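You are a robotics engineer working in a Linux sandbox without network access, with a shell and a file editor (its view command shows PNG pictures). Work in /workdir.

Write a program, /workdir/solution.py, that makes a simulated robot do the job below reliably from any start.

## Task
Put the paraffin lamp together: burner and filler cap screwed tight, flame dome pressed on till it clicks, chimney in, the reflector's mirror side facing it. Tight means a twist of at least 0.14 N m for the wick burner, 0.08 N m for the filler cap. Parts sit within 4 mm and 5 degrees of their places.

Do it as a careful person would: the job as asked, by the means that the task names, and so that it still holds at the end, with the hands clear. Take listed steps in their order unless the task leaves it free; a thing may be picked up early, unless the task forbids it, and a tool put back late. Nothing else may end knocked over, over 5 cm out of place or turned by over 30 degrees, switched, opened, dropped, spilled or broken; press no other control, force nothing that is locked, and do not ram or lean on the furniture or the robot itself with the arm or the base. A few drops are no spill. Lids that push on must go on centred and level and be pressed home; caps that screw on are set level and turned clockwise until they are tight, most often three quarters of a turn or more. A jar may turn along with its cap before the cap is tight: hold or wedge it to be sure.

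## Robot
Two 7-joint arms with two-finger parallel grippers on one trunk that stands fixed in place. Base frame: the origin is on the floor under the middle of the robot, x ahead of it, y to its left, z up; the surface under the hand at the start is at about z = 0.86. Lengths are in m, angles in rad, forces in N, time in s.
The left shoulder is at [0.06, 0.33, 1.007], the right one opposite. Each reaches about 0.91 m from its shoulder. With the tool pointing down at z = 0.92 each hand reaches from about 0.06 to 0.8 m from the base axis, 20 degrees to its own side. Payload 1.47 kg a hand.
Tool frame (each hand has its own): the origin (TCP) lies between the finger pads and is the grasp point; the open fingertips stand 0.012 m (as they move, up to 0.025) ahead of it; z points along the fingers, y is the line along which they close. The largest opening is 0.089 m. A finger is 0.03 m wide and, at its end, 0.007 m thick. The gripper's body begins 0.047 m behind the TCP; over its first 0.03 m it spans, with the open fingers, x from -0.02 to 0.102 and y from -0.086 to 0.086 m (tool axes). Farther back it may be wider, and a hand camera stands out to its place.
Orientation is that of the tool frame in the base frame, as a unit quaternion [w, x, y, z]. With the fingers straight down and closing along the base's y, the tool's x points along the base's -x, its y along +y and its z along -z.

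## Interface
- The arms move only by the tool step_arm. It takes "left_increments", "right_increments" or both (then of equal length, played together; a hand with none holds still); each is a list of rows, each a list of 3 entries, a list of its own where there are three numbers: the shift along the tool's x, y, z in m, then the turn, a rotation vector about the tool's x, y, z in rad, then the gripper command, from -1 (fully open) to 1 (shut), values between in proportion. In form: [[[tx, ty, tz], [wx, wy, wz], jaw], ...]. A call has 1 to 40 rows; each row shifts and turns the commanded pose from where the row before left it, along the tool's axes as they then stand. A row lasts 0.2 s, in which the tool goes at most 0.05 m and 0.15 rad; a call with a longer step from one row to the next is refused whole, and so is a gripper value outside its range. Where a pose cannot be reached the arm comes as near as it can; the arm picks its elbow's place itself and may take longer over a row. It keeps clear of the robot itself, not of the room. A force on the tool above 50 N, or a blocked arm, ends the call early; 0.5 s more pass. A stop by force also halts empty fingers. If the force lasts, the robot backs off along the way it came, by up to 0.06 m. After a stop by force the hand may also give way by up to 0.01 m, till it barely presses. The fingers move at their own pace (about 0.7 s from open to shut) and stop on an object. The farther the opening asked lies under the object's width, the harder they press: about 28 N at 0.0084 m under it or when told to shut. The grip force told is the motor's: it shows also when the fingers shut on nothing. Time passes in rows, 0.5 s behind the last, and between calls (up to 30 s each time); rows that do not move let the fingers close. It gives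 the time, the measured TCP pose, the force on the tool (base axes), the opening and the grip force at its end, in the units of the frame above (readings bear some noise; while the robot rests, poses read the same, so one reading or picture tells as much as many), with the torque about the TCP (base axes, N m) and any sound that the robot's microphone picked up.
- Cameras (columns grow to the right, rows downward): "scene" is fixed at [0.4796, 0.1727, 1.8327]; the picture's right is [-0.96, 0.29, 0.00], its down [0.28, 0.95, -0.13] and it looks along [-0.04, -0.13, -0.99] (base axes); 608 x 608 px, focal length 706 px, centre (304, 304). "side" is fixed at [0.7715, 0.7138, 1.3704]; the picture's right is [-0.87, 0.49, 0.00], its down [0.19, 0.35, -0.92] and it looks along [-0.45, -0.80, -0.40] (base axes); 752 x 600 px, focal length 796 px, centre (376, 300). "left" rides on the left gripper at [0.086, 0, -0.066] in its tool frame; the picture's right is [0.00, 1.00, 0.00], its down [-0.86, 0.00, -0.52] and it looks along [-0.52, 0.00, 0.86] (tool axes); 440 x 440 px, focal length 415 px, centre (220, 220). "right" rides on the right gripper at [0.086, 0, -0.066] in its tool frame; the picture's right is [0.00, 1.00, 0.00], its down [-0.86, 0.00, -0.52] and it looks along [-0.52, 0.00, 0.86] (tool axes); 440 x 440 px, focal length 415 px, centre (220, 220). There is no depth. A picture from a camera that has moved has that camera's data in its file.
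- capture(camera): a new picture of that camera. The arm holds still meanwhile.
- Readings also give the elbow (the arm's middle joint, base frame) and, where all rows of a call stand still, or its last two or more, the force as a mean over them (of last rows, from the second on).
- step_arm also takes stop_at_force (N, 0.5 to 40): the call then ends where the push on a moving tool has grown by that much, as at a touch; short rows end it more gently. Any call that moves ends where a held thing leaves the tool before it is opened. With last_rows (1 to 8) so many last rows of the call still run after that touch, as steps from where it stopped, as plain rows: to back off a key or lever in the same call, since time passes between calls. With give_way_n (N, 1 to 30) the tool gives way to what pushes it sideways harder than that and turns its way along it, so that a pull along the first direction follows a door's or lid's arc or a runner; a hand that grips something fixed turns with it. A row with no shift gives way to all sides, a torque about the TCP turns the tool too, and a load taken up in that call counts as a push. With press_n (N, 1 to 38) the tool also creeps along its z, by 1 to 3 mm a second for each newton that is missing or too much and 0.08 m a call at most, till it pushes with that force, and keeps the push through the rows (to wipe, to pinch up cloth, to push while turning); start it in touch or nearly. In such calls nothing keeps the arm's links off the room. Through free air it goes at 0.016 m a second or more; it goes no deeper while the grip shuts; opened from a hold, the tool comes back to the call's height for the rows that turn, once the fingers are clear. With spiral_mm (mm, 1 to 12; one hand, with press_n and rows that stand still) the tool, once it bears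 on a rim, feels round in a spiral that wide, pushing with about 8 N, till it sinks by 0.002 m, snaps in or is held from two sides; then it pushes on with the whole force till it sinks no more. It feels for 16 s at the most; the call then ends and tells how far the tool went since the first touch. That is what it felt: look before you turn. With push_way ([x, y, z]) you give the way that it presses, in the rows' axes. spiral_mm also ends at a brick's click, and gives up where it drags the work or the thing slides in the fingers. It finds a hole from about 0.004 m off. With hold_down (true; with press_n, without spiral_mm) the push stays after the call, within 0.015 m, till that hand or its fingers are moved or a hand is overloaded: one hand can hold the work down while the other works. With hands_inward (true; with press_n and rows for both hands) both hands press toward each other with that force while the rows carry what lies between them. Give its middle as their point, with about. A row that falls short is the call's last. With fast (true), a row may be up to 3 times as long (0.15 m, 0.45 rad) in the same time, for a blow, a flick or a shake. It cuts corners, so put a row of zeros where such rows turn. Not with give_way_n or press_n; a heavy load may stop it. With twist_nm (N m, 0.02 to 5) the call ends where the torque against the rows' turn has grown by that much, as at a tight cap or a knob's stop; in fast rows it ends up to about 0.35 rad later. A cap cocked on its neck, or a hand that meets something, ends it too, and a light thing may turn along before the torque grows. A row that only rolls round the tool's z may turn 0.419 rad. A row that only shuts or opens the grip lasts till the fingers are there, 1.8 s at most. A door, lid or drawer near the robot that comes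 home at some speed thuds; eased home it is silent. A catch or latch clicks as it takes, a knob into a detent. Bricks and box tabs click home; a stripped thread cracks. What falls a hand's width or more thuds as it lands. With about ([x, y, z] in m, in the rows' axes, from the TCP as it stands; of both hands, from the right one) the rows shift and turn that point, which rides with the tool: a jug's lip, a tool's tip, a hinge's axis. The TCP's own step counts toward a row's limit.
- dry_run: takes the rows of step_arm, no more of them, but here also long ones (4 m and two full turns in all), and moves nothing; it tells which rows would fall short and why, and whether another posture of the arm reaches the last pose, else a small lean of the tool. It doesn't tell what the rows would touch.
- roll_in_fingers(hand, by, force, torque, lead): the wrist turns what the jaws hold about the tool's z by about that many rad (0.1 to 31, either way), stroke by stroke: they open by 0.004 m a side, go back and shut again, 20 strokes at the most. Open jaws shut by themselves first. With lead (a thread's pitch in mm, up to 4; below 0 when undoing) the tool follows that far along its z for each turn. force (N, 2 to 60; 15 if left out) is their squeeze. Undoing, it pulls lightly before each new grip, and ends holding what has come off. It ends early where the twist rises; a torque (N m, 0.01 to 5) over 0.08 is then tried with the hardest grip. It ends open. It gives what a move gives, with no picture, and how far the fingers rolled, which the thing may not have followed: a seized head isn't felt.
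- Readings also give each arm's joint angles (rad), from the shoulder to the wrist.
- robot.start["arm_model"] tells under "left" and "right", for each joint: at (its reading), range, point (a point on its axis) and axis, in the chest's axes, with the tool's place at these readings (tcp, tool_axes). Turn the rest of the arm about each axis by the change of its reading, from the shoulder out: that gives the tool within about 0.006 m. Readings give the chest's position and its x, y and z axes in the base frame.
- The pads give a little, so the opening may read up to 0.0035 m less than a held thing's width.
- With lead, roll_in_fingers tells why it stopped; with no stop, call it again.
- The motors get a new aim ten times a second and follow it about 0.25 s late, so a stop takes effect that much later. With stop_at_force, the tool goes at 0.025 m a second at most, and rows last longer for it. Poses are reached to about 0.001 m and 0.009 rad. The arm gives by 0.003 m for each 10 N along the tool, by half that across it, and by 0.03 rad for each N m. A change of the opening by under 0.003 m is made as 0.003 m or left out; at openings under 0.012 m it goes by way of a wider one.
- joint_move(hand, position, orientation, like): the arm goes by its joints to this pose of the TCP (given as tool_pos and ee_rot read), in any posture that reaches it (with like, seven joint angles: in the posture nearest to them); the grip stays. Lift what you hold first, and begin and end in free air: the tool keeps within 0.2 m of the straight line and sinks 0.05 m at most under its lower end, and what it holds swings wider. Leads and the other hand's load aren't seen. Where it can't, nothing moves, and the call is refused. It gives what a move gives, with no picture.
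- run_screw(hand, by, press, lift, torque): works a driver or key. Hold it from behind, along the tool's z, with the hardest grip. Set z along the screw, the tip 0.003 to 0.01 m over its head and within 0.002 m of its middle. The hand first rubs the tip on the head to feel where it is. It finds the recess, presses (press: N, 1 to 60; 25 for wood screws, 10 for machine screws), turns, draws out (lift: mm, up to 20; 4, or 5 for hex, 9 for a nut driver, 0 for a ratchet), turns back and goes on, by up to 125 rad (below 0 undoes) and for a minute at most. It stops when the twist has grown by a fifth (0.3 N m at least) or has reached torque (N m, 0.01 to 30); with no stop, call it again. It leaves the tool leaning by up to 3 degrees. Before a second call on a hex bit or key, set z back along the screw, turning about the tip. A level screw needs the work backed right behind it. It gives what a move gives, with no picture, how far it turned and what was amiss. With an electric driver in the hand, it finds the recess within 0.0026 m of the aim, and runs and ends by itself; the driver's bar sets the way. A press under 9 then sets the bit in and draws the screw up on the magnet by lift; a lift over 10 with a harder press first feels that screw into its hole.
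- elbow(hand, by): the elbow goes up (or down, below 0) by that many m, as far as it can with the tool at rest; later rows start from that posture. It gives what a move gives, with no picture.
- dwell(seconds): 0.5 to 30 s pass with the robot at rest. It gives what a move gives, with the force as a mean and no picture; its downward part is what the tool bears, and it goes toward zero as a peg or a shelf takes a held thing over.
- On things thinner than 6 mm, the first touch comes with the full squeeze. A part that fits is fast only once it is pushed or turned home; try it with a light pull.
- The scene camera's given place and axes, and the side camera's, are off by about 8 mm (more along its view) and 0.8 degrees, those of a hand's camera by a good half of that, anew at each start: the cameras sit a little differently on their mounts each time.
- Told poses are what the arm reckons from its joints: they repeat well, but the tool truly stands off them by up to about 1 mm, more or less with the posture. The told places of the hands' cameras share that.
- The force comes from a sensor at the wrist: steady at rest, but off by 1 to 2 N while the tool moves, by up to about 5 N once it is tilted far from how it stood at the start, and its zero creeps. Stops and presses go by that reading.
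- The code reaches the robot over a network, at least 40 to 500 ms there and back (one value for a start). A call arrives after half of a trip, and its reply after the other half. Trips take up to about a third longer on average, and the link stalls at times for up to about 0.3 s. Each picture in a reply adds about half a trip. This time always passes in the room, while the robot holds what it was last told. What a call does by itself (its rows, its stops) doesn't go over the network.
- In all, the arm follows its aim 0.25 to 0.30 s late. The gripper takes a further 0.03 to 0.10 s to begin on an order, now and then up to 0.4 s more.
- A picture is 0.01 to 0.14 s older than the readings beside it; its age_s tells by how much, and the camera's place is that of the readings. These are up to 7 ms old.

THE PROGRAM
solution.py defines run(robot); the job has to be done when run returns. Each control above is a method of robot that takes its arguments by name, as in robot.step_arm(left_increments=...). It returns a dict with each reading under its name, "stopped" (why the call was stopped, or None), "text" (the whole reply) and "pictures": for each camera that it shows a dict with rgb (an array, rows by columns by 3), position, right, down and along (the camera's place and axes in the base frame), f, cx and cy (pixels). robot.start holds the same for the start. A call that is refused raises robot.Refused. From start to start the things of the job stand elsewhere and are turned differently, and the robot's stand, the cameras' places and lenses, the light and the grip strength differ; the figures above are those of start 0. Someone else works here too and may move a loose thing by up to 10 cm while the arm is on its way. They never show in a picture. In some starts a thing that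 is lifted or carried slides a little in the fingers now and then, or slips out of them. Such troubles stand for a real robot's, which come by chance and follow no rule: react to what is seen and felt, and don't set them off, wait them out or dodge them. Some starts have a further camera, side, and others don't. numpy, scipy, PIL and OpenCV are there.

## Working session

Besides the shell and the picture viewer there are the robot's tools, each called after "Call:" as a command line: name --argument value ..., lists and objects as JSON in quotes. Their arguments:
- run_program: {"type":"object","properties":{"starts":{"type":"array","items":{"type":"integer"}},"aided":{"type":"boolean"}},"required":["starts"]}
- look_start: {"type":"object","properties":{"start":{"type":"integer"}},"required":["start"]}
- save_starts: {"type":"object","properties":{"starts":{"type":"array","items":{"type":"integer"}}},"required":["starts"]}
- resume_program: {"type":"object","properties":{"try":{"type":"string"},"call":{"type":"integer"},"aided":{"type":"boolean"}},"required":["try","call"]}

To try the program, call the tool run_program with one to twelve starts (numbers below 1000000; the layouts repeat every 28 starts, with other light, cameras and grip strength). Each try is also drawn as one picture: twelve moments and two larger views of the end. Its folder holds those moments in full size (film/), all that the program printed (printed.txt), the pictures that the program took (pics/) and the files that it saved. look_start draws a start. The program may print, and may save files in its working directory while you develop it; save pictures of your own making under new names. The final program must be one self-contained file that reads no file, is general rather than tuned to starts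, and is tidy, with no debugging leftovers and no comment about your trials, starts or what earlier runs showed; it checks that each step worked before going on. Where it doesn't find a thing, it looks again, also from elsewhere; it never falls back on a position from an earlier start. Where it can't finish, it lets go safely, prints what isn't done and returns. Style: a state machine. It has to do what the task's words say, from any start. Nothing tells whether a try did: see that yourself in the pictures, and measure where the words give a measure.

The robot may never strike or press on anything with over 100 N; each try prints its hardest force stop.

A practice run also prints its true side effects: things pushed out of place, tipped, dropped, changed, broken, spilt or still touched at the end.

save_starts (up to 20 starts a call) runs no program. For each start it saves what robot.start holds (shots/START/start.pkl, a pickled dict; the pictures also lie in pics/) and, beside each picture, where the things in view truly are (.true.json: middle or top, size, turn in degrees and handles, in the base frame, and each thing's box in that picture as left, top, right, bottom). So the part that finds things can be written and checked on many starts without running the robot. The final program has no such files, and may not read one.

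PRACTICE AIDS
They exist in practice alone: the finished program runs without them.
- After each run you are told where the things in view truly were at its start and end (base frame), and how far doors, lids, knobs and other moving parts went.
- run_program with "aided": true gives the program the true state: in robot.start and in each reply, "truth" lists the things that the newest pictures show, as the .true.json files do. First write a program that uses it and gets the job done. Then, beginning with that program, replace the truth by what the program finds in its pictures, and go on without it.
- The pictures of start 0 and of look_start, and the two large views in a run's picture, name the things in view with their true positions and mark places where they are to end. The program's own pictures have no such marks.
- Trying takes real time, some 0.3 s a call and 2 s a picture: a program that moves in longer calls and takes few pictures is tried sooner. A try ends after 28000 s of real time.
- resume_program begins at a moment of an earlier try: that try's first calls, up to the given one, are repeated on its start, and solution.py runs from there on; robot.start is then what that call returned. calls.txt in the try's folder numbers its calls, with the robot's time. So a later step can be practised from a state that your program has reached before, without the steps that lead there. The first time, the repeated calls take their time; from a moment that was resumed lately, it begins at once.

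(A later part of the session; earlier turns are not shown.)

```bash
cd /workdir; cat src/50_rig*
```

```text
# --------------------------------------------------------------------------
# Moving the arms
# --------------------------------------------------------------------------

Load = namedtuple("Load", "part grasp")
Move = namedtuple("Move", "cost path joints")


class Rig:
    """The robot's controls and readings, and the room that its arms have."""
    PARKED = {hand: np.array([1.05 * side, -0.55, 0, 1.65, 0, 2.1, 0]) for hand, side in zip(HANDS, (1, -1))}
    TRAVEL_MARGIN = 0.025

    def __init__(self, robot, bench):
        self.robot, self.bench, self.reading = robot, bench, robot.start
        chest = np.array(robot.start["chest position"])
        self.arms = {hand: Arm(robot.start["arm_model"][hand], chest) for hand in HANDS}
        self.posts = [(np.array([-0.03, 0.0]), 0.06, 2.0)] + [(arm.shoulder[:2], 0.09, 1.08) for arm in self.arms.values()]
        self.aim = {hand: self.tool(hand) for hand in HANDS}
        self.jaws = {hand: OPENING for hand in HANDS}
        self.load = {hand: None for hand in HANDS}
        self.clicked = self.settled = False
        self.random = np.random.default_rng(0)

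    # Readings

    def tool(self, hand):
        w, x, y, z = self.reading[f"{hand}_ee_rot"]
        return shift(self.reading[f"{hand}_tool_pos"]) @ turn(Rotation.from_quat([x, y, z, w]).as_rotvec())

    def joints(self, hand):
        return self.arms[hand].signs * self.reading[f"{hand}_joint angles"]

    def width(self, hand):
        return self.reading[f"{hand}_gripper_width"]

    def force(self, hand):
        return np.array(self.reading[f"{hand}_wrist_force"])

    def torque(self, hand):
        return np.array(self.reading[f"{hand}_wrist_torque"])

    def balls(self, hand):
        return np.c_[self.arms[hand].balls(self.joints(hand))[0], Arm.RADII]

    def outline(self, hands):
        """What these arms put in a camera's way: their grippers with their poses, and their balls."""
        return ([(Gripper.at(self.width(hand)), self.tool(hand)) for hand in hands],
                np.vstack([np.zeros((0, 4))] + [self.balls(hand) for hand in hands]))

    def call(self, control, **arguments):
        """Runs a control that moves or waits; tells why it was stopped, if it was."""
        self.reading = getattr(self.robot, control)(**arguments)
        self.settled = control == "dwell"
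        self.clicked |= any(sound in str(self.reading.get("heard")) for sound in ("snap", "click"))
        for hand, load in self.load.items():
            if load and self.width(hand) < max(load.grasp.width - 0.012, 0.2 * load.grasp.width):
                self.unload(hand)
                load.part.pose, self.aim[hand] = None, self.tool(hand)
                raise Trouble(f"the {load.part.name} slipped out")
            if load:
                load.part.pose = self.tool(hand) @ inv(load.grasp.pose)
        return self.reading["stopped"]

    def hold(self, hand, part, width):
        """Notes that the part, where it is now, rides with this hand."""
        self.load[hand], part.held = Load(part, Grasp(inv(part.pose) @ self.tool(hand), width, 0.0)), True

    def unload(self, hand):
        self.load[hand].part.held, self.load[hand] = False, None

    def settle(self):
        if not self.settled:
            self.call("dwell", seconds=0.5)

    # Room

    def room(self, hand, points, skip, within, alone):
        """Distances from points to all that this arm must not touch; alone leaves the other arm out."""
        result = self.bench.distance(points, skip, within)
        for place, radius, top in self.posts:
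            if norm(place - self.arms[hand].shoulder[:2]) > 0:
                result = np.minimum(result, post_distance(points, place, radius, top))
        if not alone:
            other = OTHER[hand]
            balls = self.balls(other)
            squares = (points ** 2).sum(-1)[..., None] + (balls[:, :3] ** 2).sum(1) - 2 * points @ balls[:, :3].T
            result = np.minimum(result, (np.sqrt(np.abs(squares)) - balls[:, 3]).min(-1) - 0.02)
            result = np.minimum(result, Gripper.at(self.width(other)).distance(points, self.tool(other), within + 0.02) - 0.02)
            if self.load[other]:
                part, grasp = self.load[other]
                result = np.minimum(result, part.distance(points, self.tool(other) @ inv(grasp.pose)) - 0.02)
        return result

    def hand_room(self, hand, tools, width, load=None, skip=(), alone=False):
        gripper = Gripper.at(width)
        points, pads = gripper.points, gripper.pads
        if load:
            points = np.vstack([points, carry(inv(load.grasp.pose), load.part.points)])
            pads = np.pad(pads, (0, len(load.part.points)))
        result = (tools[:, 2, :3] @ points.T - pads).min(1) + tools[:, 2, 3] - TABLE
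        above = np.flatnonzero(result > -0.01)
        for batch in np.array_split(above, len(above) // 200 + 1) if len(above) else ():
            result[batch] = (self.room(hand, carry(tools[batch], points), skip, 0.05, alone) - pads).min(1)
        return result

    def arm_room(self, hand, joints, skip=(), alone=False):
        arm = self.arms[hand]
        centres, tools = arm.balls(joints), arm.forward(joints)[0]
        result = (self.room(hand, centres, skip, 0.14, alone) - Arm.RADII).min(1)
        front = carry(tools, np.array([[0, 0, -0.01], [0, 0, -0.08], [0.07, 0, -0.08], [0, 0, -0.17]]))
        to_upper_arm = (norm(front[:, :, None] - centres[:, None, :4], axis=-1) - Arm.RADII[:4]).min((1, 2))
        to_base = post_distance(front, arm.shoulder[:2], 0.09, 1.08).min(1)
        return np.minimum(result, np.minimum(to_upper_arm, to_base) - 0.06)

    def moves(self, hand, paths, width, skip=(), alone=False, margin=1.5 * MM, seeds=None):
        """For each path (straight steps through a few tool poses) the easiest Move, or None."""
        arm, count = self.arms[hand], paths.shape[1]
        spare = np.full(len(paths), 0.05)
        for k in np.roll(np.arange(count), -2):
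            open_paths = np.flatnonzero(spare >= margin)
            spare[open_paths] = np.minimum(spare[open_paths], self.hand_room(hand, paths[open_paths, k], width, None, skip, alone))
        owners = np.flatnonzero(spare >= margin)
        starts = arm.seeds(paths[owners, 0]) if seeds is None else np.tile(seeds, (len(owners), 1, 1))
        owners, joints = np.repeat(owners, starts.shape[1]), starts.reshape(-1, 1, 7)
        costs = 1.5 * np.exp(-(spare[owners] - margin) / 0.005)
        for k in range(count):
            if not len(owners):
                break
            step, good = arm.solve(paths[owners, k], joints[:, -1], 8 if k else 24)
            good &= (np.abs(step - joints[:, -1]).max(1) < 0.7) | (k == 0)
            owners, costs, joints = owners[good], costs[good], np.concatenate([joints, step[:, None]], 1)[good]
            if len(owners):
                room = self.arm_room(hand, joints[:, -1], skip, alone)
                costs += (arm.strain(joints[:, -1]) + np.exp(-np.maximum(room, 0) / 0.02)) / count
                good = room > max(margin, 0.005)
                owners, costs, joints = owners[good], costs[good], joints[good]
        result = [None] * len(paths)
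        for i in np.argsort(-costs):
            result[owners[i]] = Move(costs[i], paths[owners[i]], joints[i, 1:])
        return result

    # Travel through free air

    def exits(self, hand, postures):
        """Postures with the tool drawn back and lifted from where it is in the given ones."""
        arm, ways = self.arms[hand], list(itertools.product((0, 0.06), (0.04, 0.1, 0.2)))
        goals = np.vstack([shift(up * UP) @ arm.forward(postures)[0] @ shift(-back * UP) for back, up in ways])
        return arm.solve(goals, np.tile(postures, (len(ways), 1)))[0]

    def route(self, hand, goal):
        """Postures that lead clear of everything to the goal: a lazily checked road map."""
        arm, start = self.arms[hand], self.joints(hand)

        def room(joints):
            hands = self.hand_room(hand, arm.forward(joints)[0], self.width(hand), self.load[hand])
            return np.minimum(hands, self.arm_room(hand, joints))

        def is_free(joints):
            ramps = at_ends + 0.12 * arm.length(joints[:, None] - ends)
            return room(joints) >= np.minimum(ramps.min(1), self.TRAVEL_MARGIN) - 2 * MM

        def is_open(a, b):
            line = np.linspace(a, b, int(arm.length(b - a) / 0.008) + 3)[1:-1]
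            return all(is_free(line[k::4]).all() for k in (2, 0, 1, 3) if len(line) > k)

        ends = np.array([start, goal])
        at_ends = room(ends)
        if is_open(start, goal):
            return [goal]
        exits = self.exits(hand, ends)
        for count in (60, 150, 300):
            shares = np.clip(self.random.uniform(-0.4, 1.4, (count, 1)), 0, 1)
            noise = self.random.normal([0, -0.5, 0, 0, 0, 0.3, 0], 1, (count, 7)) * self.random.uniform(0.05, count / 150, (count, 1))
            nodes = np.vstack([exits, np.clip(start + shares * (goal - start) + noise, Arm.LOW, Arm.HIGH)])
            nodes = np.vstack([ends, nodes[is_free(nodes)]])
            lengths, checked = arm.length(nodes[:, None] - nodes) + 0.15, set()
            lengths[0, 1] = lengths[1, 0] = np.inf
            for _ in range(count):
                total, before = dijkstra(lengths, indices=1, return_predecessors=True)
                if np.isinf(total[0]):
                    break
                chain = [0]
                while chain[-1] != 1:
                    chain.append(before[chain[-1]])
                for a, b in zip(chain, chain[1:]):
                    if (a, b) not in checked and not is_open(nodes[a], nodes[b]):
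                        lengths[a, b] = lengths[b, a] = np.inf
                        break
                    checked.add((a, b))
                else:
                    return nodes[chain[1:]]
        return None

    def travel(self, hand, goal):
        route = self.route(hand, goal)
        if route is None:
            raise Blocked(f"no clear way for the {hand} arm")
        for posture in route:
            self.hop(hand, self.joints(hand), posture)

    def hop(self, hand, start, goal, splits=3):
        """One straight move of the joints, in halves if it bulges too much for the robot's liking."""
        tools = self.arms[hand].forward(np.linspace(start, goal, 9))[0]
        places = tools[:, :3, 3]
        bulge = norm(places - np.linspace(places[0], places[-1], 9), axis=1).max()
        sag = places[[0, -1], 2].min() - places[:, 2].min()
        if not splits or (bulge < 0.1 and sag < 0.03 and np.abs(goal - start).max() < 2.5):
            try:
                stopped = self.call("joint_move", hand=hand, position=places[-1].tolist(), like=(self.arms[hand].signs * goal).tolist(),
                                    orientation=np.roll(Rotation.from_matrix(tools[-1, :3, :3]).as_quat(), 1).tolist())
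            except self.robot.Refused as refusal:
                if not splits:
                    raise Blocked(f"the {hand} arm refused a move") from refusal
            else:
                self.aim[hand] = self.tool(hand) if stopped else tools[-1]
                if stopped:
                    raise Trouble(f"the {hand} arm was stopped: {stopped}")
                return
        self.hop(hand, start, (start + goal) / 2, splits - 1)
        self.hop(hand, (start + goal) / 2, goal, splits - 1)

    def is_parked(self, hand):
        return np.abs(self.joints(hand) - self.PARKED[hand]).max() < 0.4

    def park(self, hand):
        if not self.is_parked(hand):
            self.travel(hand, self.PARKED[hand])

    def come_to(self, hand, posture, opening):
        """Parks the other arm unless it holds something, and brings this one to a posture."""
        if not self.load[OTHER[hand]]:
            self.park(OTHER[hand])
        self.grip(hand, opening)
        self.travel(hand, posture)

    # Straight moves and the fingers

    def rows(self, hand, rows, **options):
        """Runs rows of (shift, turn, opening); tells why they were stopped, if they were."""
        goal, increments = self.aim[hand], []
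        for offset, vector, opening in rows:
            goal = goal @ shift(offset) @ turn(vector)
            increments.append([[*map(float, offset)], [*map(float, vector)], float(1 - 2 * opening / OPENING)])
        self.jaws[hand] = rows[-1][2]
        try:
            stopped = self.call("step_arm", **{f"{hand}_increments": increments}, **options)
        except self.robot.Refused as refusal:
            raise Trouble(f"the {hand} arm refused a move: {refusal}") from refusal
        self.aim[hand] = self.tool(hand) if stopped else goal
        return stopped

    def slide(self, hand, goal, stride=0.012, guard=None, swivel=0.06):
        """Goes straight to a pose. With a guard (N) it tells whether a touch ended the move."""
        start = self.aim[hand]
        span = max(norm(goal[:3, 3] - start[:3, 3]) / stride, norm(rotation_vector(inv(start) @ goal)) / swivel)
        poses = [between(start, goal, share) for share in np.linspace(0, 1, min(int(span), 39) + 2)]
        steps = [inv(a) @ b for a, b in zip(poses, poses[1:])]
        rows = [(step[:3, 3], rotation_vector(step), self.jaws[hand]) for step in steps]
        stopped = self.rows(hand, rows, **({"stop_at_force": guard} if guard else {}))
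        if "left the tool" in str(stopped) and not self.load[hand]:
            return self.slide(hand, goal, stride, guard, swivel)
        if not guard and (stopped or norm(self.tool(hand)[:3, 3] - goal[:3, 3]) > 0.008):
            raise Trouble(f"the {hand} hand did not get through: {stopped}")
        if stopped:
            way = (goal - start)[:3, 3]
            self.aim[hand] = between(start, goal, (self.tool(hand) - start)[:3, 3] @ way / (way @ way))
        return bool(stopped)

    def grip(self, hand, opening):
        opening = float(np.clip(opening, 0, OPENING))
        if abs(opening - self.jaws[hand]) > 0.5 * MM:
            self.rows(hand, [(STILL, STILL, opening)])

    def easing(self, hand, opening):
        """Rows that take any push and twist off the tool and then open the fingers."""
        step = inv(self.aim[hand]) @ self.tool(hand)
        return [(step[:3, 3], rotation_vector(step), self.jaws[hand]), (STILL, STILL, opening)]

    def relax(self, hand, opening):
        self.rows(hand, self.easing(hand, opening))

    def wind(self, hand, push, span, twist):
        """Grips, pushes, and rolls clockwise until the twist has grown by that much; tells how far it rolled."""
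        count, middle = int(np.ceil(span / 0.15)), self.aim[hand] @ yaw(span / 2)
        rows = [(STILL, STILL, 0), (push, STILL, 0)] + [(STILL, span / count * UP, 0)] * count
        if self.rows(hand, rows, twist_nm=twist):
            return span / 2 + rotation_vector(inv(middle) @ self.tool(hand))[2]
        return span

    def wind_back(self, hand, goal, opening):
        """Lets go, and rolls anticlockwise to a pose on the same axis."""
        angle = (rotation_vector(inv(goal) @ self.tool(hand))[2] + 0.5) % (2 * np.pi) - 0.5
        count, rest = int(abs(angle) / 0.3) + 1, inv(self.tool(hand) @ yaw(-angle)) @ goal
        self.rows(hand, self.easing(hand, opening) + [(STILL, -angle / count * UP, opening)] * count
                  + [(rest[:3, 3], rotation_vector(rest), opening)])


def post_distance(points, place, radius, top):
    aside = np.hypot(points[..., 0] - place[0], points[..., 1] - place[1]) - radius
    return np.hypot(np.maximum(aside, 0), np.maximum(points[..., 2] - top, 0)) + np.minimum(aside, 0) * (points[..., 2] < top)
```

```bash
cd /workdir; cat src/55_eyes* src/60_planner*
```

```text
# --------------------------------------------------------------------------
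# Looking
# --------------------------------------------------------------------------

class Eyes:
    """Takes the pictures and keeps the places of the things up to date."""
    LEVEL = np.array([[0.0, 0, 1, 0], [-1, 0, 0, 0], [0, -1, 0, 0], [0, 0, 0, 1]])

    def __init__(self, rig, bench):
        self.rig, self.bench, self.palettes, self.lenses = rig, bench, {}, {}
        self.dead_ends, self.doubted = {part: [] for part in bench.parts}, STILL
        self.mounts = {hand: Estimate([5 * MM, 5 * MM, 9 * MM] + [0.008] * 3) for hand in HANDS}
        self.mounts["scene"] = Estimate([8 * MM, 8 * MM, 15 * MM] + [0.014] * 3)

    def look(self, camera):
        rig = self.rig
        rig.settle()
        view = View(rig.robot.capture(camera=camera)["pictures"][camera], self.mounts[camera], *rig.outline(HANDS))
        if camera in HANDS:
            self.lenses[camera] = inv(rig.tool(camera)) @ view.told
        if camera in self.palettes:
            self.sort(camera, view)
        return view

    def sort(self, camera, view):
        view.masks = self.palettes[camera].sort(view, self.bench.board)
        self.bench.clutter.carve(view, view.masks["bare"])

    def visit(self, thing, pose, distance, earlier=(), hands=HANDS, slopes=(40, 55, 70), lower=0.0):
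        """With a hand's camera, takes the picture of a thing that adds most to the earlier views."""
        rig, middle, others = self.rig, thing.centre(pose) - lower * UP, self.bench.things([thing])
        stations = list(itertools.product(circle(16), np.radians(slopes), (1, 1.3, 1.7)))
        cameras = np.array([shift(middle) @ yaw(way) @ pitch(slope) @ self.LEVEL @ yaw(roll)
                            @ shift(0, 0.05 * far * distance, -far * distance)
                            for way, slope, far in stations for roll in circle(4)])
        costs, known = np.repeat([1.5 * far for *_, far in stations], 4), np.zeros((6, 6))
        for view in earlier:
            apart = np.arccos(np.clip(cameras[:, :3, 2] @ unit(middle - view.eye), -1, 1))
            costs += 2 * np.exp(-(apart / 0.7) ** 2) + 10 * (apart < 0.35)
            costs += np.exp(-(norm(rotation_vector(inv(view.pose) @ cameras), axis=1) / 1.2) ** 2)
            known += insight(thing, pose, view.eye, view.hands, view.balls, others)
        choices = []
        for hand in hands:
            busy = [other for other in HANDS if rig.load[other]]
            tools = cameras @ inv(self.lenses[hand] @ self.mounts[hand].pose)
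            moves = rig.moves(hand, tools[:, None], OPENING, alone=not busy, margin=0.03)
            efforts = [move.cost + 0.7 * rig.arms[hand].length(move.joints[0] - rig.joints(hand)) if move else np.inf
                       for move in moves] + costs + 0.35 * (not rig.is_parked(OTHER[hand]))
            for i in efforts.reshape(-1, 4).argmin(1) + 4 * np.arange(len(stations)):
                if efforts[i] < efforts.min() + 5:
                    news = insight(thing, pose, cameras[i, :3, 3], *rig.outline(busy), others)
                    choices.append((efforts[i] + 3 * np.log(doubt(known + news)), hand, moves[i].joints[0]))
        for _, hand, joints in sorted(choices, key=lambda choice: choice[0])[:4]:
            with contextlib.suppress(Blocked):
                rig.come_to(hand, joints, OPENING)
                return self.look(hand)
        raise Blocked("no hand can get a view")

    # The tank and the cameras

    def find_tank(self):
        """Finds the tank and its board in whichever picture shows them."""
        board, tank = self.bench.board, self.bench.tank
        views = {camera: self.look(camera) for camera in ("scene", *HANDS)}
        for view in views.values():
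            across = int(0.12 / view.pixel_size(view.ground(view.middle, BOARD_TOP + TANK_TOP)[0]))
            red = cv2.blur(red_pixels(view).astype(np.float32), (across, across))
            place = view.ground(np.unravel_index(red.argmax(), red.shape)[::-1], BOARD_TOP + TANK_TOP)[0] - TANK_TOP * UP
            seen = locate(tank, [Guess(shift(place) @ yaw(a), grid(0.03, 0.003), 0.003, FLAT) for a in circle(36)], [view])
            if red.max() > 0.3 and seen.agreement > 0.7 * tank.sure:
                tank.pose = seen.pose
                guesses = [Guess(tank.pose @ yaw(a), grid(0.1, 0.008), 0.008, FLAT) for a in circle(120)]
                board.pose = locate(board, guesses, [view], [tank]).pose
                return views["scene"]
        raise Trouble("the tank is not to be seen")

    def calibrate(self):
        """Finds the tank, and from views all round it how each camera sits on its mount."""
        board, tank = self.bench.board, self.bench.tank
        views = {"scene": [self.find_tank()], "left": [], "right": []}
        for hand in HANDS:
            for _ in range(4):
                views[hand].append(self.visit(tank, tank.pose, 0.32, views[hand], [hand], (45, 60, 80)))
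        every = sum(views.values(), [])
        for view in every:
            guesses = [Guess(shift(depth * view.pose[:3, 2]) @ tank.pose, grid(0.04, 0.003, view.pose[:3, :2].T), 0.003,
                             [0.01] * 3 + [0.02] * 3) for depth in np.arange(-3, 4) * 8 * MM]
            error = tank.pose @ inv(locate(tank, guesses, [view], keep=3).pose)
            view.slack.change = np.r_[carry(error, view.eye)[0] - view.eye, rotation_vector(error)]
            view.update()
        subjects = {thing: Estimate(FLAT, thing.pose, thing.pose) for thing in (tank, board)}
        for looseness in (30, 2, 1, 1):
            for view in every:
                view.slack.sigma = looseness * View.SLACK
            fit(subjects, every, [tank, board], cameras=["slack", "mount"])
            tank.pose, board.pose = subjects[tank].pose, subjects[board].pose
        if any(norm(view.slack.change[:3]) > 4 * MM or sighting(tank, tank.pose, [view]).agreement < 0.7 * tank.sure
               for view in every):
            raise Trouble("the pictures of the tank do not fit together")
        for camera, own in views.items():
            self.palettes[camera] = Palette(own, self.bench)
            for view in own:
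                self.sort(camera, view)

    def follow(self, thing, views):
        """Where the tank or the board is now; it is searched for if it has been moved."""
        near = [Guess(thing.pose, grid(0.006, 0.002), 0.002, FLAT)]
        seen = locate(thing, near, views, self.bench.things())
        if seen.agreement < 0.9 * thing.sure:
            far = [Guess(thing.pose @ yaw(a), grid(0.13, 0.004), 0.004, FLAT) for a in np.linspace(-0.8, 0.8, 9)]
            seen = max(seen, locate(thing, far, views), key=lambda s: s.evidence)
        if seen.agreement < 0.5 * thing.sure:
            raise Trouble(f"the {thing.name} is not where it was")
        return seen.pose

    # Loose parts

    def survey(self, wanted):
        """Checks the known places in the scene picture and finds the wanted parts whose places are not known."""
        bench = self.bench
        scene = self.look("scene")
        tank, board = (self.follow(thing, [scene]) for thing in (bench.tank, bench.board))
        if norm(bench.tank.cloud(tank) - bench.tank.cloud(), axis=1).max() > 0.008:
            bench.move_tank(tank)
        if norm(bench.board.cloud(board) - bench.board.cloud(), axis=1).max() > 0.008:
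            bench.board.pose = board
        for part in wanted:
            if part.lost or (part.pose is not None and not part.mounted and not self.is_still_there(part, scene)):
                part.pose, part.lost, part.mounted = None, False, False
        for part in sorted(wanted, key=lambda part: (part.is_round, -part.radius)):
            if part.pose is None:
                self.find(part, scene)

    def is_still_there(self, part, view):
        guess = Guess(part.pose, grid(0.004, 0.001), 0.001, [2 * MM, 2 * MM, 0, 0, 0, 0])
        hidden = view.hidden(part.cloud(), self.bench.things([part])).mean() > 0.7
        return hidden or locate(part, [guess], [view], self.bench.things()).agreement > 0.2

    def homes(self, part):
        """Guesses for the part in its stand, and where it was last carried."""
        return [Guess(pose, grid(0.006, 0.002), 0.002, FREE if part.is_round else SLOTTED, pose)
                for pose in [part.sent, *self.bench.stands(part)] if pose is not None]

    def candidates(self, part, view):
        """Poses in which this view may show the part, the likeliest first."""
        bench, mask, ranked = self.bench, view.masks[part.colour], []
        for strength, place in patches(part, view, mask, bench)[:12]:
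            guesses = resting_guesses(part, place, bench, part.radius / 2 + 0.004, 0.003)
            seen = locate(part, guesses, [view], bench.things(), keep=2)
            colour = sample(mask.astype(np.float32), view.project(part.cloud(seen.pose))[None]).mean()
            ranked.append((seen.evidence * min(colour / 0.4, 1) * (0.1 + strength), seen.pose))
        return [pose for _, pose in sorted(ranked, key=lambda entry: -entry[0])]

    def find(self, part, view):
        """Looks closely at the part's homes and at the likely places in this view until one turns out to hold it."""
        self.bench.clutter.rebuild(self.bench.things())
        homes, dead_ends = [guess.pose for guess in self.homes(part)], self.dead_ends[part]
        fresh = (pose for pose in homes + self.candidates(part, view)
                 if all(norm(part.centre(pose) - place) > 0.025 for place in dead_ends))
        for pose in itertools.islice(fresh, len(homes) + 3):
            with contextlib.suppress(Blocked):
                if self.inspect(part, pose):
                    dead_ends.clear()
                    return True
            dead_ends.append(part.centre(pose))
        return False

    def search(self, part):
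        """Looks over the table with the hands' cameras."""
        for y, x in itertools.product((0, 0.3, -0.3), (0.4, 0.7)):
            with contextlib.suppress(Blocked):
                if self.find(part, self.visit(part, shift(x, y, BOARD_TOP), 0.4, slopes=(50, 65, 80))):
                    return True
        self.dead_ends[part].clear()
        return False

    def inspect(self, part, pose):
        """Takes views of a likely place, the closer the nearer it is to the board; if they show the part, its pose is set."""
        bench, views, place = self.bench, [], part.centre(pose)
        others, guesses = bench.things([part]), resting_guesses(part, place, bench, 0.022, 0.002)
        guesses += [guess for guess in self.homes(part) if norm(part.centre(guess.pose) - place) < 0.05]
        distance = max(0.17 + 1.2 * part.radius, min(0.05 + 1.5 * bench.board.distance(place[None])[0], 0.35))
        for _ in range(4):
            views.append(self.visit(part, pose, distance, views))
            seen = locate(part, guesses, views, others, keep=6)
            if seen.agreement < part.sure / 2:
                return False
            if len(views) > 1:
                loose = Estimate(FREE, seen.pose, shift(part.centre(seen.pose)))
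                estimate = seen.estimate if np.array_equal(seen.estimate.sigma, SLOTTED) else loose
                fit({part: estimate}, views, others, (3, 2), ["slack"])
                if self.shows(part, estimate.pose, views):
                    part.pose = part.respun(estimate.pose)
                    return True
        return False

    def shows(self, part, pose, views):
        """Whether the last of the views and another one both show the part in this pose."""
        clear = [sighting(part, pose, [view], self.bench.things([part])).agreement > part.sure - 0.07 for view in views]
        return clear[-1] and any(clear[:-1])

    def confirm(self, part, hand):
        """How far the part stands from its known place, as this hand's camera sees it; None if it is gone.

        A place at which the part was found again after such a doubt is not doubted twice.
        """
        guess = Guess(part.pose, grid(0.012, 0.001), 0.001, [3 * MM, 3 * MM, 0.3 * MM, 0.01, 0.01, 0.02])
        seen = locate(part, [guess], [self.look(hand)], self.bench.things())
        offset = part.centre(seen.pose) - part.centre()
        if seen.agreement > 0.7 * part.sure and norm(offset) < 8 * MM:
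            return offset
        doubted, self.doubted = self.doubted, part.centre()
        return STILL if norm(doubted - self.doubted) < 4 * MM else None

    # Parts at the lamp

    def measure(self, part, guesses, views, host):
        """Fits the part and what it goes onto in the same pictures, so that the cameras' errors cancel."""
        bench = self.bench
        base = bench.board if host is bench.board else bench.tank
        if base is bench.tank:
            bench.move_tank(self.follow(base, views))
        for view in views:
            view.slack.sigma = 4 * View.SLACK
        subjects = {thing: Estimate([2 * MM, 2 * MM, 0, 0, 0, 0.02], thing.pose, thing.pose) for thing in (base, host)}
        fit(subjects, views, bench.things(), cameras=["slack"])
        expected = Guess(part.pose, layers(grid(0.004, 0.001), UP, 2 * MM), 0.001, CALM)
        seen = locate(part, [expected] + guesses, views, bench.things(), keep=20)
        subjects[part], part.pose = seen.estimate, seen.pose
        fit(subjects, views, bench.things(), (3, 2), ["slack"])
        if base is bench.tank:
            bench.move_tank(subjects[base].pose)
        for thing, estimate in subjects.items():
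            thing.pose = estimate.pose
        return sighting(part, part.pose, views, bench.things()).agreement

    def gauge(self, part, guesses, views, host, **outlook):
        """Adds views until the part is measured beyond doubt; the more there are, the fewer edges need to show."""
        expected = part.pose
        for count in range(4):
            views.append(self.visit(part, expected, 0.2 + part.radius, views, **outlook))
            if count and self.measure(part, guesses, views, host) > part.sure - 0.05 * (count - 1):
                return True
            part.pose = expected
        return False

    def measure_load(self, hand, host):
        """Measures the held part over its goal, with the own camera and from several sides with the other hand's."""
        rig, views = self.rig, [self.look(hand)]
        (part, grasp), tool = rig.load[hand], rig.tool(hand)
        pinch = tool @ shift(0, 0, fingertip(grasp.width) - 0.008)
        slides = layers(grid(0.024, 0.0015, tool[:3, :3:2].T), tool[:3, 1], 1.5 * MM)
        guesses = [Guess(pinch @ pitch(angle) @ inv(pinch) @ part.pose, slides, 0.0015, SLIPPED, tool,
                         1.05 + abs(angle) * (0.03 / part.radius) ** 2) for angle in np.radians(np.arange(-32, 33, 4))]
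        if not self.gauge(part, guesses, views, host, hands=[OTHER[hand]], slopes=(20, 35, 50), lower=part.radius / 2):
            raise Trouble(f"the {part.name} is not to be made out in the fingers")
        rig.hold(hand, part, grasp.width)

    def measure_seated(self, part):
        """Measures a part that has been let go in its seat; tells whether it was seen there."""
        home = part.host.pose @ part.seat
        guesses = [Guess(shift(0, 0, height) @ home, grid(0.006, 0.001), 0.001, FREE, handicap=1.1)
                   for height in np.arange(7) * 2 * MM]
        return self.gauge(part, guesses, [], part.host, slopes=(30, 45))
# --------------------------------------------------------------------------
# Choosing grasps
# --------------------------------------------------------------------------

Plan = namedtuple("Plan", "cost hand part grasp pick spot")
Stroke = namedtuple("Stroke", "cost hand tool span joints")


class Planner:
    """A move's path runs from a standoff in to the part (index 2), and from there straight up."""
    STANDOFF, RISE = 0.06, 0.045
    DETOUR = 3.0

    def __init__(self, rig, bench):
        self.rig, self.bench = rig, bench

    def path(self, tools):
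        back = [tools @ shift(0, 0, -share * self.STANDOFF) for share in (1, 0.5, 0)]
        return np.stack(back + [shift(share * self.RISE * UP) @ tools for share in (0.5, 1)], -3)

    def options(self, hand, part, pose, grasps, gap):
        """The easiest move for each of the numbered grasps that can be made with the part at this pose."""
        spins, best = np.array([yaw(spin) for spin in part.spins]), {}
        for width in {grasp.width for grasp in grasps.values()}:
            numbers = [number for number, grasp in grasps.items() if grasp.width == width]
            tools = np.vstack([pose @ spins @ grasps[number].pose for number in numbers])
            clear = self.rig.hand_room(hand, tools, width, skip=[part], alone=True) > 1.5 * MM
            moves = self.rig.moves(hand, self.path(tools[clear]), width + gap, [part], alone=True)
            for number, move in zip(np.repeat(numbers, len(spins))[clear], moves):
                if move and (number not in best or move.cost < best[number].cost):
                    best[number] = move
        return best

    def pairs(self, hand, part, picks, puts, spot=None):
        return [Plan(picks[n].cost + puts[n].cost + part.grasps[n].cost, hand, part, part.grasps[n], picks[n], spot)
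                for n in picks if n in puts]

    def picks(self, hand, part):
        return {} if self.rig.load[hand] else self.options(hand, part, part.pose, dict(enumerate(part.grasps)), PICK_GAP)

    def rests(self, part):
        """Poses in which the part could be set down for a new grasp."""
        spots = self.bench.free_spots(part)
        return [shift(spot) @ rest for spot in spots for rest in part.steady] + self.bench.stands(part)

    def plan(self, part):
        """The best way to bring the part to its seat, or to a spot from which it can get there.

        The seat takes both hands, one of them to look.
        """
        every, picks = dict(enumerate(part.grasps)), {hand: self.picks(hand, part) for hand in HANDS}
        if not any(picks.values()):
            return None
        seats = {hand: self.options(hand, part, part.place(), every, DROP_GAP) for hand in HANDS}
        plans = [plan for hand in HANDS if not self.rig.load[OTHER[hand]]
                 for plan in self.pairs(hand, part, picks[hand], seats[hand])]
        if cheapest(plans) and cheapest(plans).cost < 2 * self.DETOUR:
            return cheapest(plans)
        for spot in self.rests(part):
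            there = cheapest([plan for hand in HANDS for plan in self.pairs(hand, part, picks[hand], self.options(
                hand, part, spot, {n: every[n] for n in picks[hand]}, DROP_GAP), spot)])
            onward = there and cheapest([plan for hand in HANDS for plan in self.pairs(hand, part, self.options(
                hand, part, spot, {n: every[n] for n in seats[hand]}, PICK_GAP), seats[hand])])
            if onward:
                plans.append(there._replace(cost=max(there.cost, onward.cost) + self.DETOUR))
            if len(plans) > 3 and cheapest(plans).cost < 2 * self.DETOUR:
                break
        return cheapest(plans)

    def clearing(self, part):
        """A way for one hand to lift a neighbour out of the way, so that the other hand can get at the part."""
        plans = []
        for other, hand in itertools.product(self.bench.parts, HANDS):
            if other is not part and other.pose is not None and not other.mounted and not any(self.rig.load.values()):
                other.held = True
                freed = self.picks(OTHER[hand], part)
                other.held = False
                picks = self.picks(hand, other) if freed else {}
                plans += self.pairs(hand, other, picks, picks)
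        return cheapest(plans)

    def put(self, hand, pose):
        """The move that sets the hand's load down in this pose, if there is one."""
        part, grasp = self.rig.load[hand]
        return self.options(hand, part, pose, {0: grasp}, DROP_GAP).get(0)

    def stroke(self, part, tip, width, gap):
        """The widest free turn of a hand that stands over the part with its fingertips at this height."""
        grasp, strokes = Grasp(shift(0, 0, tip + fingertip(width)) @ pitch(np.pi), width, 0.0), []
        rolls = np.linspace(-2.3, 2.3, 93)
        for hand in HANDS:
            for move in self.options(hand, part, part.pose, {0: grasp}, gap).values():
                tools = move.path[2] @ np.array([yaw(roll - move.joints[2, 6]) for roll in rolls])
                lowest = shift(0, 0, part.host.pose[2, 3] + part.seat[2, 3] - part.pose[2, 3]) @ tools
                room = np.min([self.rig.hand_room(hand, poses, width + gap, skip=[part], alone=True)
                               for poses in (lowest, shift(self.STANDOFF / 2 * UP) @ tools)], axis=0)
                arcs, count = ndimage.label(room > 1.5 * MM)
                if count:
                    first, last = np.flatnonzero(arcs == np.bincount(arcs)[1:].argmax() + 1)[[0, -1]]
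                    span, joints = rolls[last] - rolls[first], np.r_[move.joints[0, :6], rolls[first]]
                    strokes.append(Stroke(move.cost + 1 / (span + 0.01), hand, tools[first], span, joints))
        return cheapest(strokes)


def cheapest(choices):
    return min(choices, key=lambda choice: choice.cost, default=None)
```

```bash
cd /workdir; cat src/70_job*; cat build.py; cat work/devwrap.py
```

```text
# --------------------------------------------------------------------------
# The job
# --------------------------------------------------------------------------

class Job:
    """The state machine: each state is a method that returns the next one, or raises Trouble."""
    SETBACKS = 7
    TOUCH, RESISTS = 4.0, 0.1
    FEELERS = [STILL] + [yaw(angle)[:3, 0] * 1.9 * MM for angle in circle(6)[[0, 3, 1, 4, 2, 5]]]

    def __init__(self, robot):
        self.bench = Bench()
        self.rig = Rig(robot, self.bench)
        self.eyes, self.planner = Eyes(self.rig, self.bench), Planner(self.rig, self.bench)
        self.part = self.hand = self.plan = self.spot = None
        self.way_out = []
        self.setbacks, self.tries = Counter(), 0

    def run(self):
        state = self.calibrate
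        while state:
            try:
                state = state()
            except Trouble as trouble:
                print(f"Setback: {trouble}.")
                self.setbacks[self.part] += 1
                state = self.report if self.setbacks[self.part] > self.SETBACKS + 3 else self.recover

    def remaining(self):
        """The parts that are still to be done and can be."""
        given_up = [part for part in self.bench.parts if self.setbacks[part] >= self.SETBACKS]
        return [part for part in self.bench.parts if not part.done and part not in given_up and part.host not in given_up]

    def goal(self):
        return self.part.place() if self.spot is None else self.spot

    def is_tight_fit(self):
        """Whether the part goes to its seat or its stand, not just down on a level spot."""
        return self.spot is None or any(np.allclose(self.spot, stand) for stand in self.bench.stands(self.part))

    def park(self):
        for hand in sorted(HANDS, key=lambda hand: hand == self.hand):
            self.rig.park(hand)

    def back_out(self):
        while self.way_out:
            self.rig.slide(self.hand, self.way_out.pop())

    def come_to(self, hand, posture, opening):
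        self.hand = hand
        self.rig.come_to(hand, posture, opening)

    def go_in(self, tool):
        """From a standoff, feels the way in to a pose at the part."""
        rig, hand = self.rig, self.hand
        rig.slide(hand, tool @ shift(0, 0, -Planner.STANDOFF))
        self.way_out = [rig.aim[hand]]
        if rig.slide(hand, tool, 0.005, self.TOUCH + 1) and norm(rig.tool(hand)[:3, 3] - tool[:3, 3]) > 2.5 * MM:
            raise Trouble(f"the hand met something on its way to the {self.part.name}")

    # States: finding and choosing

    def calibrate(self):
        self.park()
        self.eyes.calibrate()
        return self.survey

    def survey(self):
        if any(self.rig.load.values()):
            return self.set_down
        wanted = self.remaining()
        if not wanted:
            return self.finish
        self.part = part = wanted[0]
        self.park()
        self.bench.wary = True
        self.eyes.survey(wanted)
        for other in wanted:
            if other.pose is None and (other is part or not self.setbacks[other]) and not self.eyes.search(other):
                self.part = other
                raise Trouble(f"the {other.name} is not to be found")
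        self.bench.wary = False
        self.bench.clutter.rebuild(self.bench.things())
        sideways, height, angle = part.misfit(part.pose, part.place())
        if part.mounted or (sideways < 2.5 * MM and height < 2.5 * MM and angle < 0.06):
            part.mounted, part.pose = True, part.place()
            return self.fasten
        return self.choose

    def choose(self):
        part, bench, views = self.part, self.bench, []
        for trust in (1, 1, 1, 0.9, 0.5):
            bench.clutter.rebuild(bench.things(), trust)
            self.plan = self.planner.plan(part) or (self.planner.clearing(part) if trust < 1 else None)
            if self.plan:
                return self.pick
            if trust == 1 and not any(self.rig.load.values()):
                with contextlib.suppress(Blocked):
                    views.append(self.eyes.visit(part, part.pose, 0.3, views, slopes=(25, 40, 55)))
        raise Trouble(f"no hand can get at the {part.name}")

    # States: moving a part

    def pick(self):
        rig, (_, hand, part, grasp, move, self.spot) = self.rig, self.plan
        self.come_to(hand, move.joints[0], grasp.width + PICK_GAP)
        offset = self.eyes.confirm(part, hand)
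        if offset is None:
            part.lost = True
            raise Trouble(f"the {part.name} has been moved")
        closing = move.path[2][:3, 1]
        offset = (offset @ closing) * closing * [1, 1, 0]
        part.pose = shift(offset) @ part.pose
        self.go_in(shift(offset) @ move.path[2])
        rig.grip(hand, 0)
        if abs(rig.width(hand) - grasp.width) > min(5 * MM, 0.8 * grasp.width):
            rig.grip(hand, grasp.width + PICK_GAP)
            part.lost = True
            raise Trouble(f"the fingers missed the {part.name}")
        part.pose = rig.tool(hand) @ inv(grasp.pose)
        rig.hold(hand, part, grasp.width)
        self.way_out = [shift(Planner.RISE * UP) @ rig.aim[hand]]
        self.back_out()
        self.tries = 0
        return self.carry if part is self.part else self.hold_aside

    def hold_aside(self):
        """Keeps a neighbour out of the way while the other hand fetches the part."""
        self.rig.park(self.hand)
        return self.choose

    def carry(self):
        move = self.planner.put(self.hand, self.goal())
        if not move:
            raise Trouble(f"the {self.part.name} cannot be set down as it is held")
        self.come_to(self.hand, move.joints[-1], 0)
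        self.part.sent = self.goal()
        return self.align if self.is_tight_fit() else self.lower

    def align(self):
        part = self.part
        self.eyes.measure_load(self.hand, part.host if self.spot is None else self.bench.board)
        if self.spot is not None:
            self.spot, = self.bench.stands(part)
        sideways, _, angle = part.misfit(part.pose, self.goal())
        self.tries += 1
        if self.tries > 4:
            raise Trouble(f"the {part.name} does not go in")
        return self.carry if sideways > 0.012 or angle > 0.15 else self.lower

    def lower(self):
        """Lowers the part by touch. On a rim it tries again a little to each side; too deep, it has missed."""
        rig, hand, part, goal = self.rig, self.hand, self.part, self.goal()
        if part.is_round:
            goal = shift(goal[:3, 3]) @ swing(part.pose[:3, 2], goal[:3, 2]) @ shift(-part.pose[:3, 3]) @ part.pose
        tool = goal @ rig.load[hand].grasp.pose
        self.way_out, hover, rig.clicked = [shift(Planner.RISE * UP) @ tool], Planner.RISE - 0.005, False
        for offset in self.FEELERS:
            rig.slide(hand, shift(offset + hover * UP) @ tool)
            rig.slide(hand, shift(offset - 6 * MM * UP) @ tool, 0.003, self.TOUCH)
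            height = rig.tool(hand)[2, 3] - tool[2, 3]
            if self.is_tight_fit() and height < -(2 + self.tries) * MM and not rig.clicked:
                break
            if height < (3.8 * MM if self.is_tight_fit() else 0.015):
                return self.release
            hover = height + 3.5 * MM
        self.back_out()
        return self.align

    def release(self):
        rig, hand, part = self.rig, self.hand, self.part
        width = rig.load[hand].grasp.width
        rig.unload(hand)
        rig.relax(hand, max(width + DROP_GAP, 0.015))
        self.way_out = [rig.aim[hand] @ shift(0, 0, -Planner.STANDOFF)]
        self.back_out()
        if self.spot is not None:
            part.lost = True
            return self.survey
        part.mounted, part.fastened = True, part.clicks and rig.clicked
        part.pose = part.place()
        return self.fasten

    # States: fastening

    def fasten(self):
        if self.part.fastened:
            return self.check
        return self.screw if self.part.thread else self.press if self.part.clicks else self.check

    def stand_over(self, tip, width, gap):
        """Brings a hand over the mounted part; gives the pose at the part and the turn that is free from there."""
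        part, bench = self.part, self.bench
        stroke = self.planner.stroke(part, tip, width, gap)
        if not stroke:
            raise Trouble(f"there is no room to fasten the {part.name}")
        self.come_to(stroke.hand, stroke.joints, width + gap)
        before = part.pose
        bench.move_tank(self.eyes.follow(bench.tank, [self.eyes.look(stroke.hand)]))
        offset = (part.pose - before)[:3, 3] * [1, 1, 0]
        if norm(offset) > 0.01:
            raise Trouble("the tank has been moved")
        return shift(offset) @ stroke.tool, stroke.span

    def screw(self):
        """Runs the thread down stroke by stroke until it resists, then tightens it by the measured twist."""
        rig, part, thread, width = self.rig, self.part, self.part.thread, self.part.grasps[0].width
        top, span = self.stand_over(thread.tip, width, DROP_GAP)
        self.go_in(top)
        hand, push, turned, twist = self.hand, shift(5 * MM * UP), 0.0, 0.0

        def sunk(angle):
            return min(angle * PITCH / (2 * np.pi), part.travel) * UP

        while turned < 30 and twist < thread.aim:
            rig.wind_back(hand, top @ shift(sunk(turned)), width + DROP_GAP)
            zero, angle = rig.torque(hand)[2], 0.0
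            if twist < self.RESISTS:
                angle = rig.wind(hand, push[:3, 3], span, self.RESISTS)
            else:
                rig.grip(hand, 0)
            for _ in range(40):
                if angle > span - 0.02 or twist >= thread.aim:
                    break
                angle += 0.022
                rig.slide(hand, top @ shift(sunk(turned + angle)) @ push @ yaw(angle))
                twist = rig.torque(hand)[2] - zero
            turned += angle
        rig.relax(hand, width + DROP_GAP)
        self.way_out = [rig.aim[hand] @ shift(0, 0, -Planner.STANDOFF)]
        self.back_out()
        if twist < 1.4 * thread.needed:
            raise Trouble(f"the {part.name} does not get tight")
        part.fastened, part.pose = True, part.host.pose @ part.seat
        return self.check

    def press(self):
        """Presses on the dome with the fingertips, harder step by step, until it clicks."""
        rig, part = self.rig, self.part
        top, _ = self.stand_over(part.points[:, 2].max() + 4 * MM, 0.008, 0.0)
        self.go_in(top)
        hand = self.hand
        zero = rig.force(hand)[2]
        for depth in np.arange(0.008, 0.05, 0.003):
            rig.rows(hand, [((inv(rig.aim[hand]) @ top @ shift(depth * UP))[:3, 3], STILL, 0.008)])
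            if rig.clicked or rig.force(hand)[2] - zero > 40:
                break
        part.fastened = rig.clicked
        self.back_out()
        if not part.fastened:
            part.lost = True
            raise Trouble(f"the {part.name} did not click")
        return self.check

    def check(self):
        part = self.part
        seen = self.eyes.measure_seated(part)
        sideways, height, angle = part.misfit(part.pose, part.host.pose @ part.seat)
        if seen and sideways < 3.5 * MM and height < 3 * MM and angle < 0.085:
            part.done = True
            return self.survey
        part.lost, part.fastened = not part.fastened, False
        raise Trouble(f"the {part.name} does not sit right")

    # States: ending

    def recover(self):
        """Takes the hand back out of the trouble."""
        rig, hand = self.rig, self.hand
        if not self.eyes.palettes:
            return self.calibrate if self.setbacks[None] < 3 else self.finish
        if hand and not rig.load[hand] and rig.jaws[hand] == 0:
            rig.relax(hand, max(rig.width(hand) + DROP_GAP, 0.015))
        self.back_out()
        return self.survey

    def set_down(self):
        """Finds a place for a part that is still held."""
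        self.hand = hand = self.hand if self.rig.load[self.hand] else OTHER[self.hand]
        self.part = part = self.rig.load[hand].part
        if self.setbacks[part] > self.SETBACKS:
            return self.let_go
        self.tries, as_held = 0, part.resting(shift(-part.pose[:3, 3]) @ part.pose)
        for self.spot in self.planner.rests(part) + [shift(spot) @ as_held for spot in self.bench.free_spots(part)]:
            if self.planner.put(hand, self.spot):
                return self.carry
        return self.let_go

    def let_go(self):
        """The last resort: lowers the load straight down until it rests on something, and opens the fingers."""
        rig, hand = self.rig, self.hand
        self.way_out, width = [rig.aim[hand]], rig.width(hand)
        rig.slide(hand, shift((TABLE - self.part.cloud()[:, 2].min() - 0.01) * UP) @ rig.aim[hand], 0.005, self.TOUCH)
        rig.unload(hand)
        self.part.lost = True
        rig.grip(hand, width + PICK_GAP)
        self.back_out()
        return self.survey

    def finish(self):
        self.park()
        return self.report

    def report(self):
        missing = [part.name for part in self.bench.parts if not part.done]
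        print("Not done: " + ", ".join(missing) + "." if missing else "The lamp is together.")


def run(robot):
    Job(robot).run()
import sys,glob,re
parts=[open(f).read().strip('\n') for f in sorted(glob.glob('/workdir/src/*.py'))]
code='\n\n\n'.join(parts)+'\n'
if len(sys.argv)>1:
    job=code[code.index('    # States'):]
    states=[n for n in re.findall(r'    def (\w+)\(self\):',job) if n not in('goal','is_tight_fit')]
    code+=f'\n_STOP = {sys.argv[1]}\n_STATES = {states}\n'+open('/workdir/work/devwrap.py').read()
open('/workdir/solution.py','w').write(code); compile(code,'s','exec'); print(code.count('\n'),'lines')


# ======================= development wrapper =======================
import pickle as _pk, time as _tm, traceback as _tb, os as _os
np.set_printoptions(precision=4, suppress=True, linewidth=200)
_D = dict(truth={}, n=0, job=None, log=[], t0=_tm.time())
_NAMES = {'chimney': 'lamp chimney', 'reflector': 'lamp reflector', 'tank': 'lamp tank', 'board': 'lamp board'}
_LOG = open('log.txt', 'w'); _print = print
def print(*a, **k):
    _print(*a, file=_LOG, flush=True)
    if str(a[0]).startswith(('Setback', 'Not done', 'The lamp', 'Traceback')): _print(*a, flush=True)
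def _say(*a): print('%6.1f' % _D['job'].rig.reading['time_s'], *a, flush=True)
def _err(thing, pose=None):
    pose = thing.pose if pose is None else pose
    if pose is None: return 'none'
    t = _D['truth'].get(_NAMES.get(thing.name, thing.name)); c = thing.centre(pose)
    s = 'at %s tilt %.1f' % (c.round(4), np.degrees(np.arccos(np.clip(pose[2, 2], -1, 1))))
    return s + (' | err %s tt %s' % (((c - t['centre']) * 1000).round(1), t.get('tilt')) if t else '')
class _Robot:
    def __init__(s, r): s.r = r; s.start = r.start; s.Refused = r.Refused
    def __getattr__(s, k):
        f = getattr(s.r, k)
        def g(**a):
            try: o = f(**a)
            except s.r.Refused as e: _say('   REFUSED', k, str(e)[:200]); raise
            _D['n'] += 1
            if k == 'capture':
                for t in o.get('truth') or []: _D['truth'][t['name']] = t
            if o.get('stopped') or o.get('heard'): print('%6.1f' % o['time_s'], '   #%d' % _D['n'], k, 'stop:', ('TOUCH' if 'as was asked' in str(o.get('stopped')) else 'TWIST' if 'torque grew' in str(o.get('stopped')) else o.get('stopped')), 'heard:', o.get('heard'), flush=True)
            if k != 'capture': _D['log'].append((_D['n'], k, a, {x: y for x, y in o.items() if x not in ('pictures', 'truth', 'text')}))
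            else: _D['pic'] = o
            return o
        return g
def _wrap(cls, name, after):
    f = getattr(cls, name)
    def g(self, *a, **k):
        r = f(self, *a, **k)
        try: after(self, r, *a, **k)
        except Exception: _tb.print_exc()
        return r
    g.__name__ = name; setattr(cls, name, g)
def _world():
    j = _D['job']; b = j.bench
    return dict(things={t.name: dict(pose=t.pose, held=t.held, mounted=getattr(t, 'mounted', 0), fastened=getattr(t, 'fastened', 0), done=getattr(t, 'done', 0)) for t in (b.board, b.tank, *b.parts)},
                mounts={c: m.change.copy() for c, m in j.eyes.mounts.items()}, palettes={c: (p.board, p.table) for c, p in j.eyes.palettes.items()},
                reading={x: y for x, y in j.rig.reading.items() if x not in ('pictures', 'truth', 'text')}, truth=dict(_D['truth']),
                load={h: l and (l.part.name, tuple(l.grasp)) for h, l in j.rig.load.items()})
def _looked(self, view, camera):
    view.n = _D['n']; _os.makedirs('views', exist_ok=True)
    _pk.dump(dict(n=view.n, camera=camera, state=_D.get('state'), pic=_D['pic']['pictures'][camera], **_world()), open('views/%04d.pkl' % view.n, 'wb'))
_wrap(Eyes, 'look', _looked)
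_wrap(Eyes, 'calibrate', lambda s, r: (_say('  tank', _err(s.bench.tank), 'yaw %.2f' % np.degrees(rotation_vector(s.bench.tank.pose)[2])), [_say('  mount', c, (m.change * 1000).round(1)) for c, m in s.mounts.items()]))
_wrap(Eyes, 'shows', lambda s, r, p, pose, views: _say('  shows', p.name, r, [(v.n, round(float(sighting(p, pose, [v], s.bench.things([p])).agreement), 2)) for v in views], _err(p, pose)))
_wrap(Eyes, 'inspect', lambda s, r, p, pose: r or _say('  rejected', p.name, '#%d' % _D['n'], _err(p, pose)))
_wrap(Eyes, 'confirm', lambda s, r, p, h: _say('  confirm', '#%d' % _D['n'], None if r is None else (r * 1000).round(1), _err(p)))
_wrap(Eyes, 'measure', lambda s, r, p, g, views, host: _say('  measure', round(float(r), 2), [(v.n, round(float(sighting(p, p.pose, [v], s.bench.things()).agreement), 2)) for v in views], 'misfit', (np.array(p.misfit(p.pose, host.pose @ (STAND if host is s.bench.board else p.seat))) * [1000, 1000, 57.3]).round(1), _err(p), '| tank', _err(s.bench.tank).split('|')[-1]))
_wrap(Eyes, 'is_still_there', lambda s, r, p, v: r or _say('  gone', p.name, v.n))
_wrap(Planner, 'plan', lambda s, r, p, *a, **k: _say('  plan', r and (r.hand, round(float(r.cost), 1), 'tool tilt %.0f' % np.degrees(np.arccos(-r.pick.path[2][2, 2])), 'lean %.0f' % np.degrees(np.arccos(-r.grasp.pose[2, 2])), round(r.grasp.width, 4), None if r.spot is None else r.spot[:3, 3].round(2))))
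_wrap(Planner, 'clearing', lambda s, r, p: _say('  clearing', r and (r.hand, r.part.name, round(float(r.cost), 1))))
_wrap(Planner, 'stroke', lambda s, r, *a: _say('  stroke', r and (r.hand, round(float(r.span), 2))))
_wrap(Rig, 'relax', lambda s, r, h, o: _D['state'] == 'screw' and _say('  twists', [x[3][h + '_wrist_torque'][2] for x in _D['log'][-16:]]))
_wrap(Rig, 'hold', lambda s, r, h, p, w: _say('  hold', h, s.width(h), 'part in tool', (inv(s.load[h].grasp.pose)[:3, 3] * 1000).round(1), inv(s.load[h].grasp.pose)[:3, 2].round(3)))
def _state(name):
    f = getattr(Job, name)
    def g(self):
        _D['state'] = name; _say(name.upper(), self.part and self.part.name, '#%d' % _D['n'], '(%.0f s real)' % (_tm.time() - _D['t0']))
        if name in ('choose', 'report'): _pk.dump(dict(empty=np.packbits(self.bench.clutter.empty), **_world()), open('state%04d.pkl' % _D['n'], 'wb'))
        if name == 'release': _say('  height %.1f' % (1000 * (self.part.pose[2, 3] - self.goal()[2, 3])), self.rig.force(self.hand))
        if name in _STOP and (_STOP[name] is None or self.part.name == _STOP[name]): return None
        return f(self)
    g.__name__ = name; setattr(Job, name, g)
for _n in _STATES: _state(_n)
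def run(robot):
    _D['job'] = job = Job(_Robot(robot))
    try: job.run()
    except Exception: print(_tb.format_exc())
    _pk.dump(_D['log'], open('calls.pkl', 'wb'))
```

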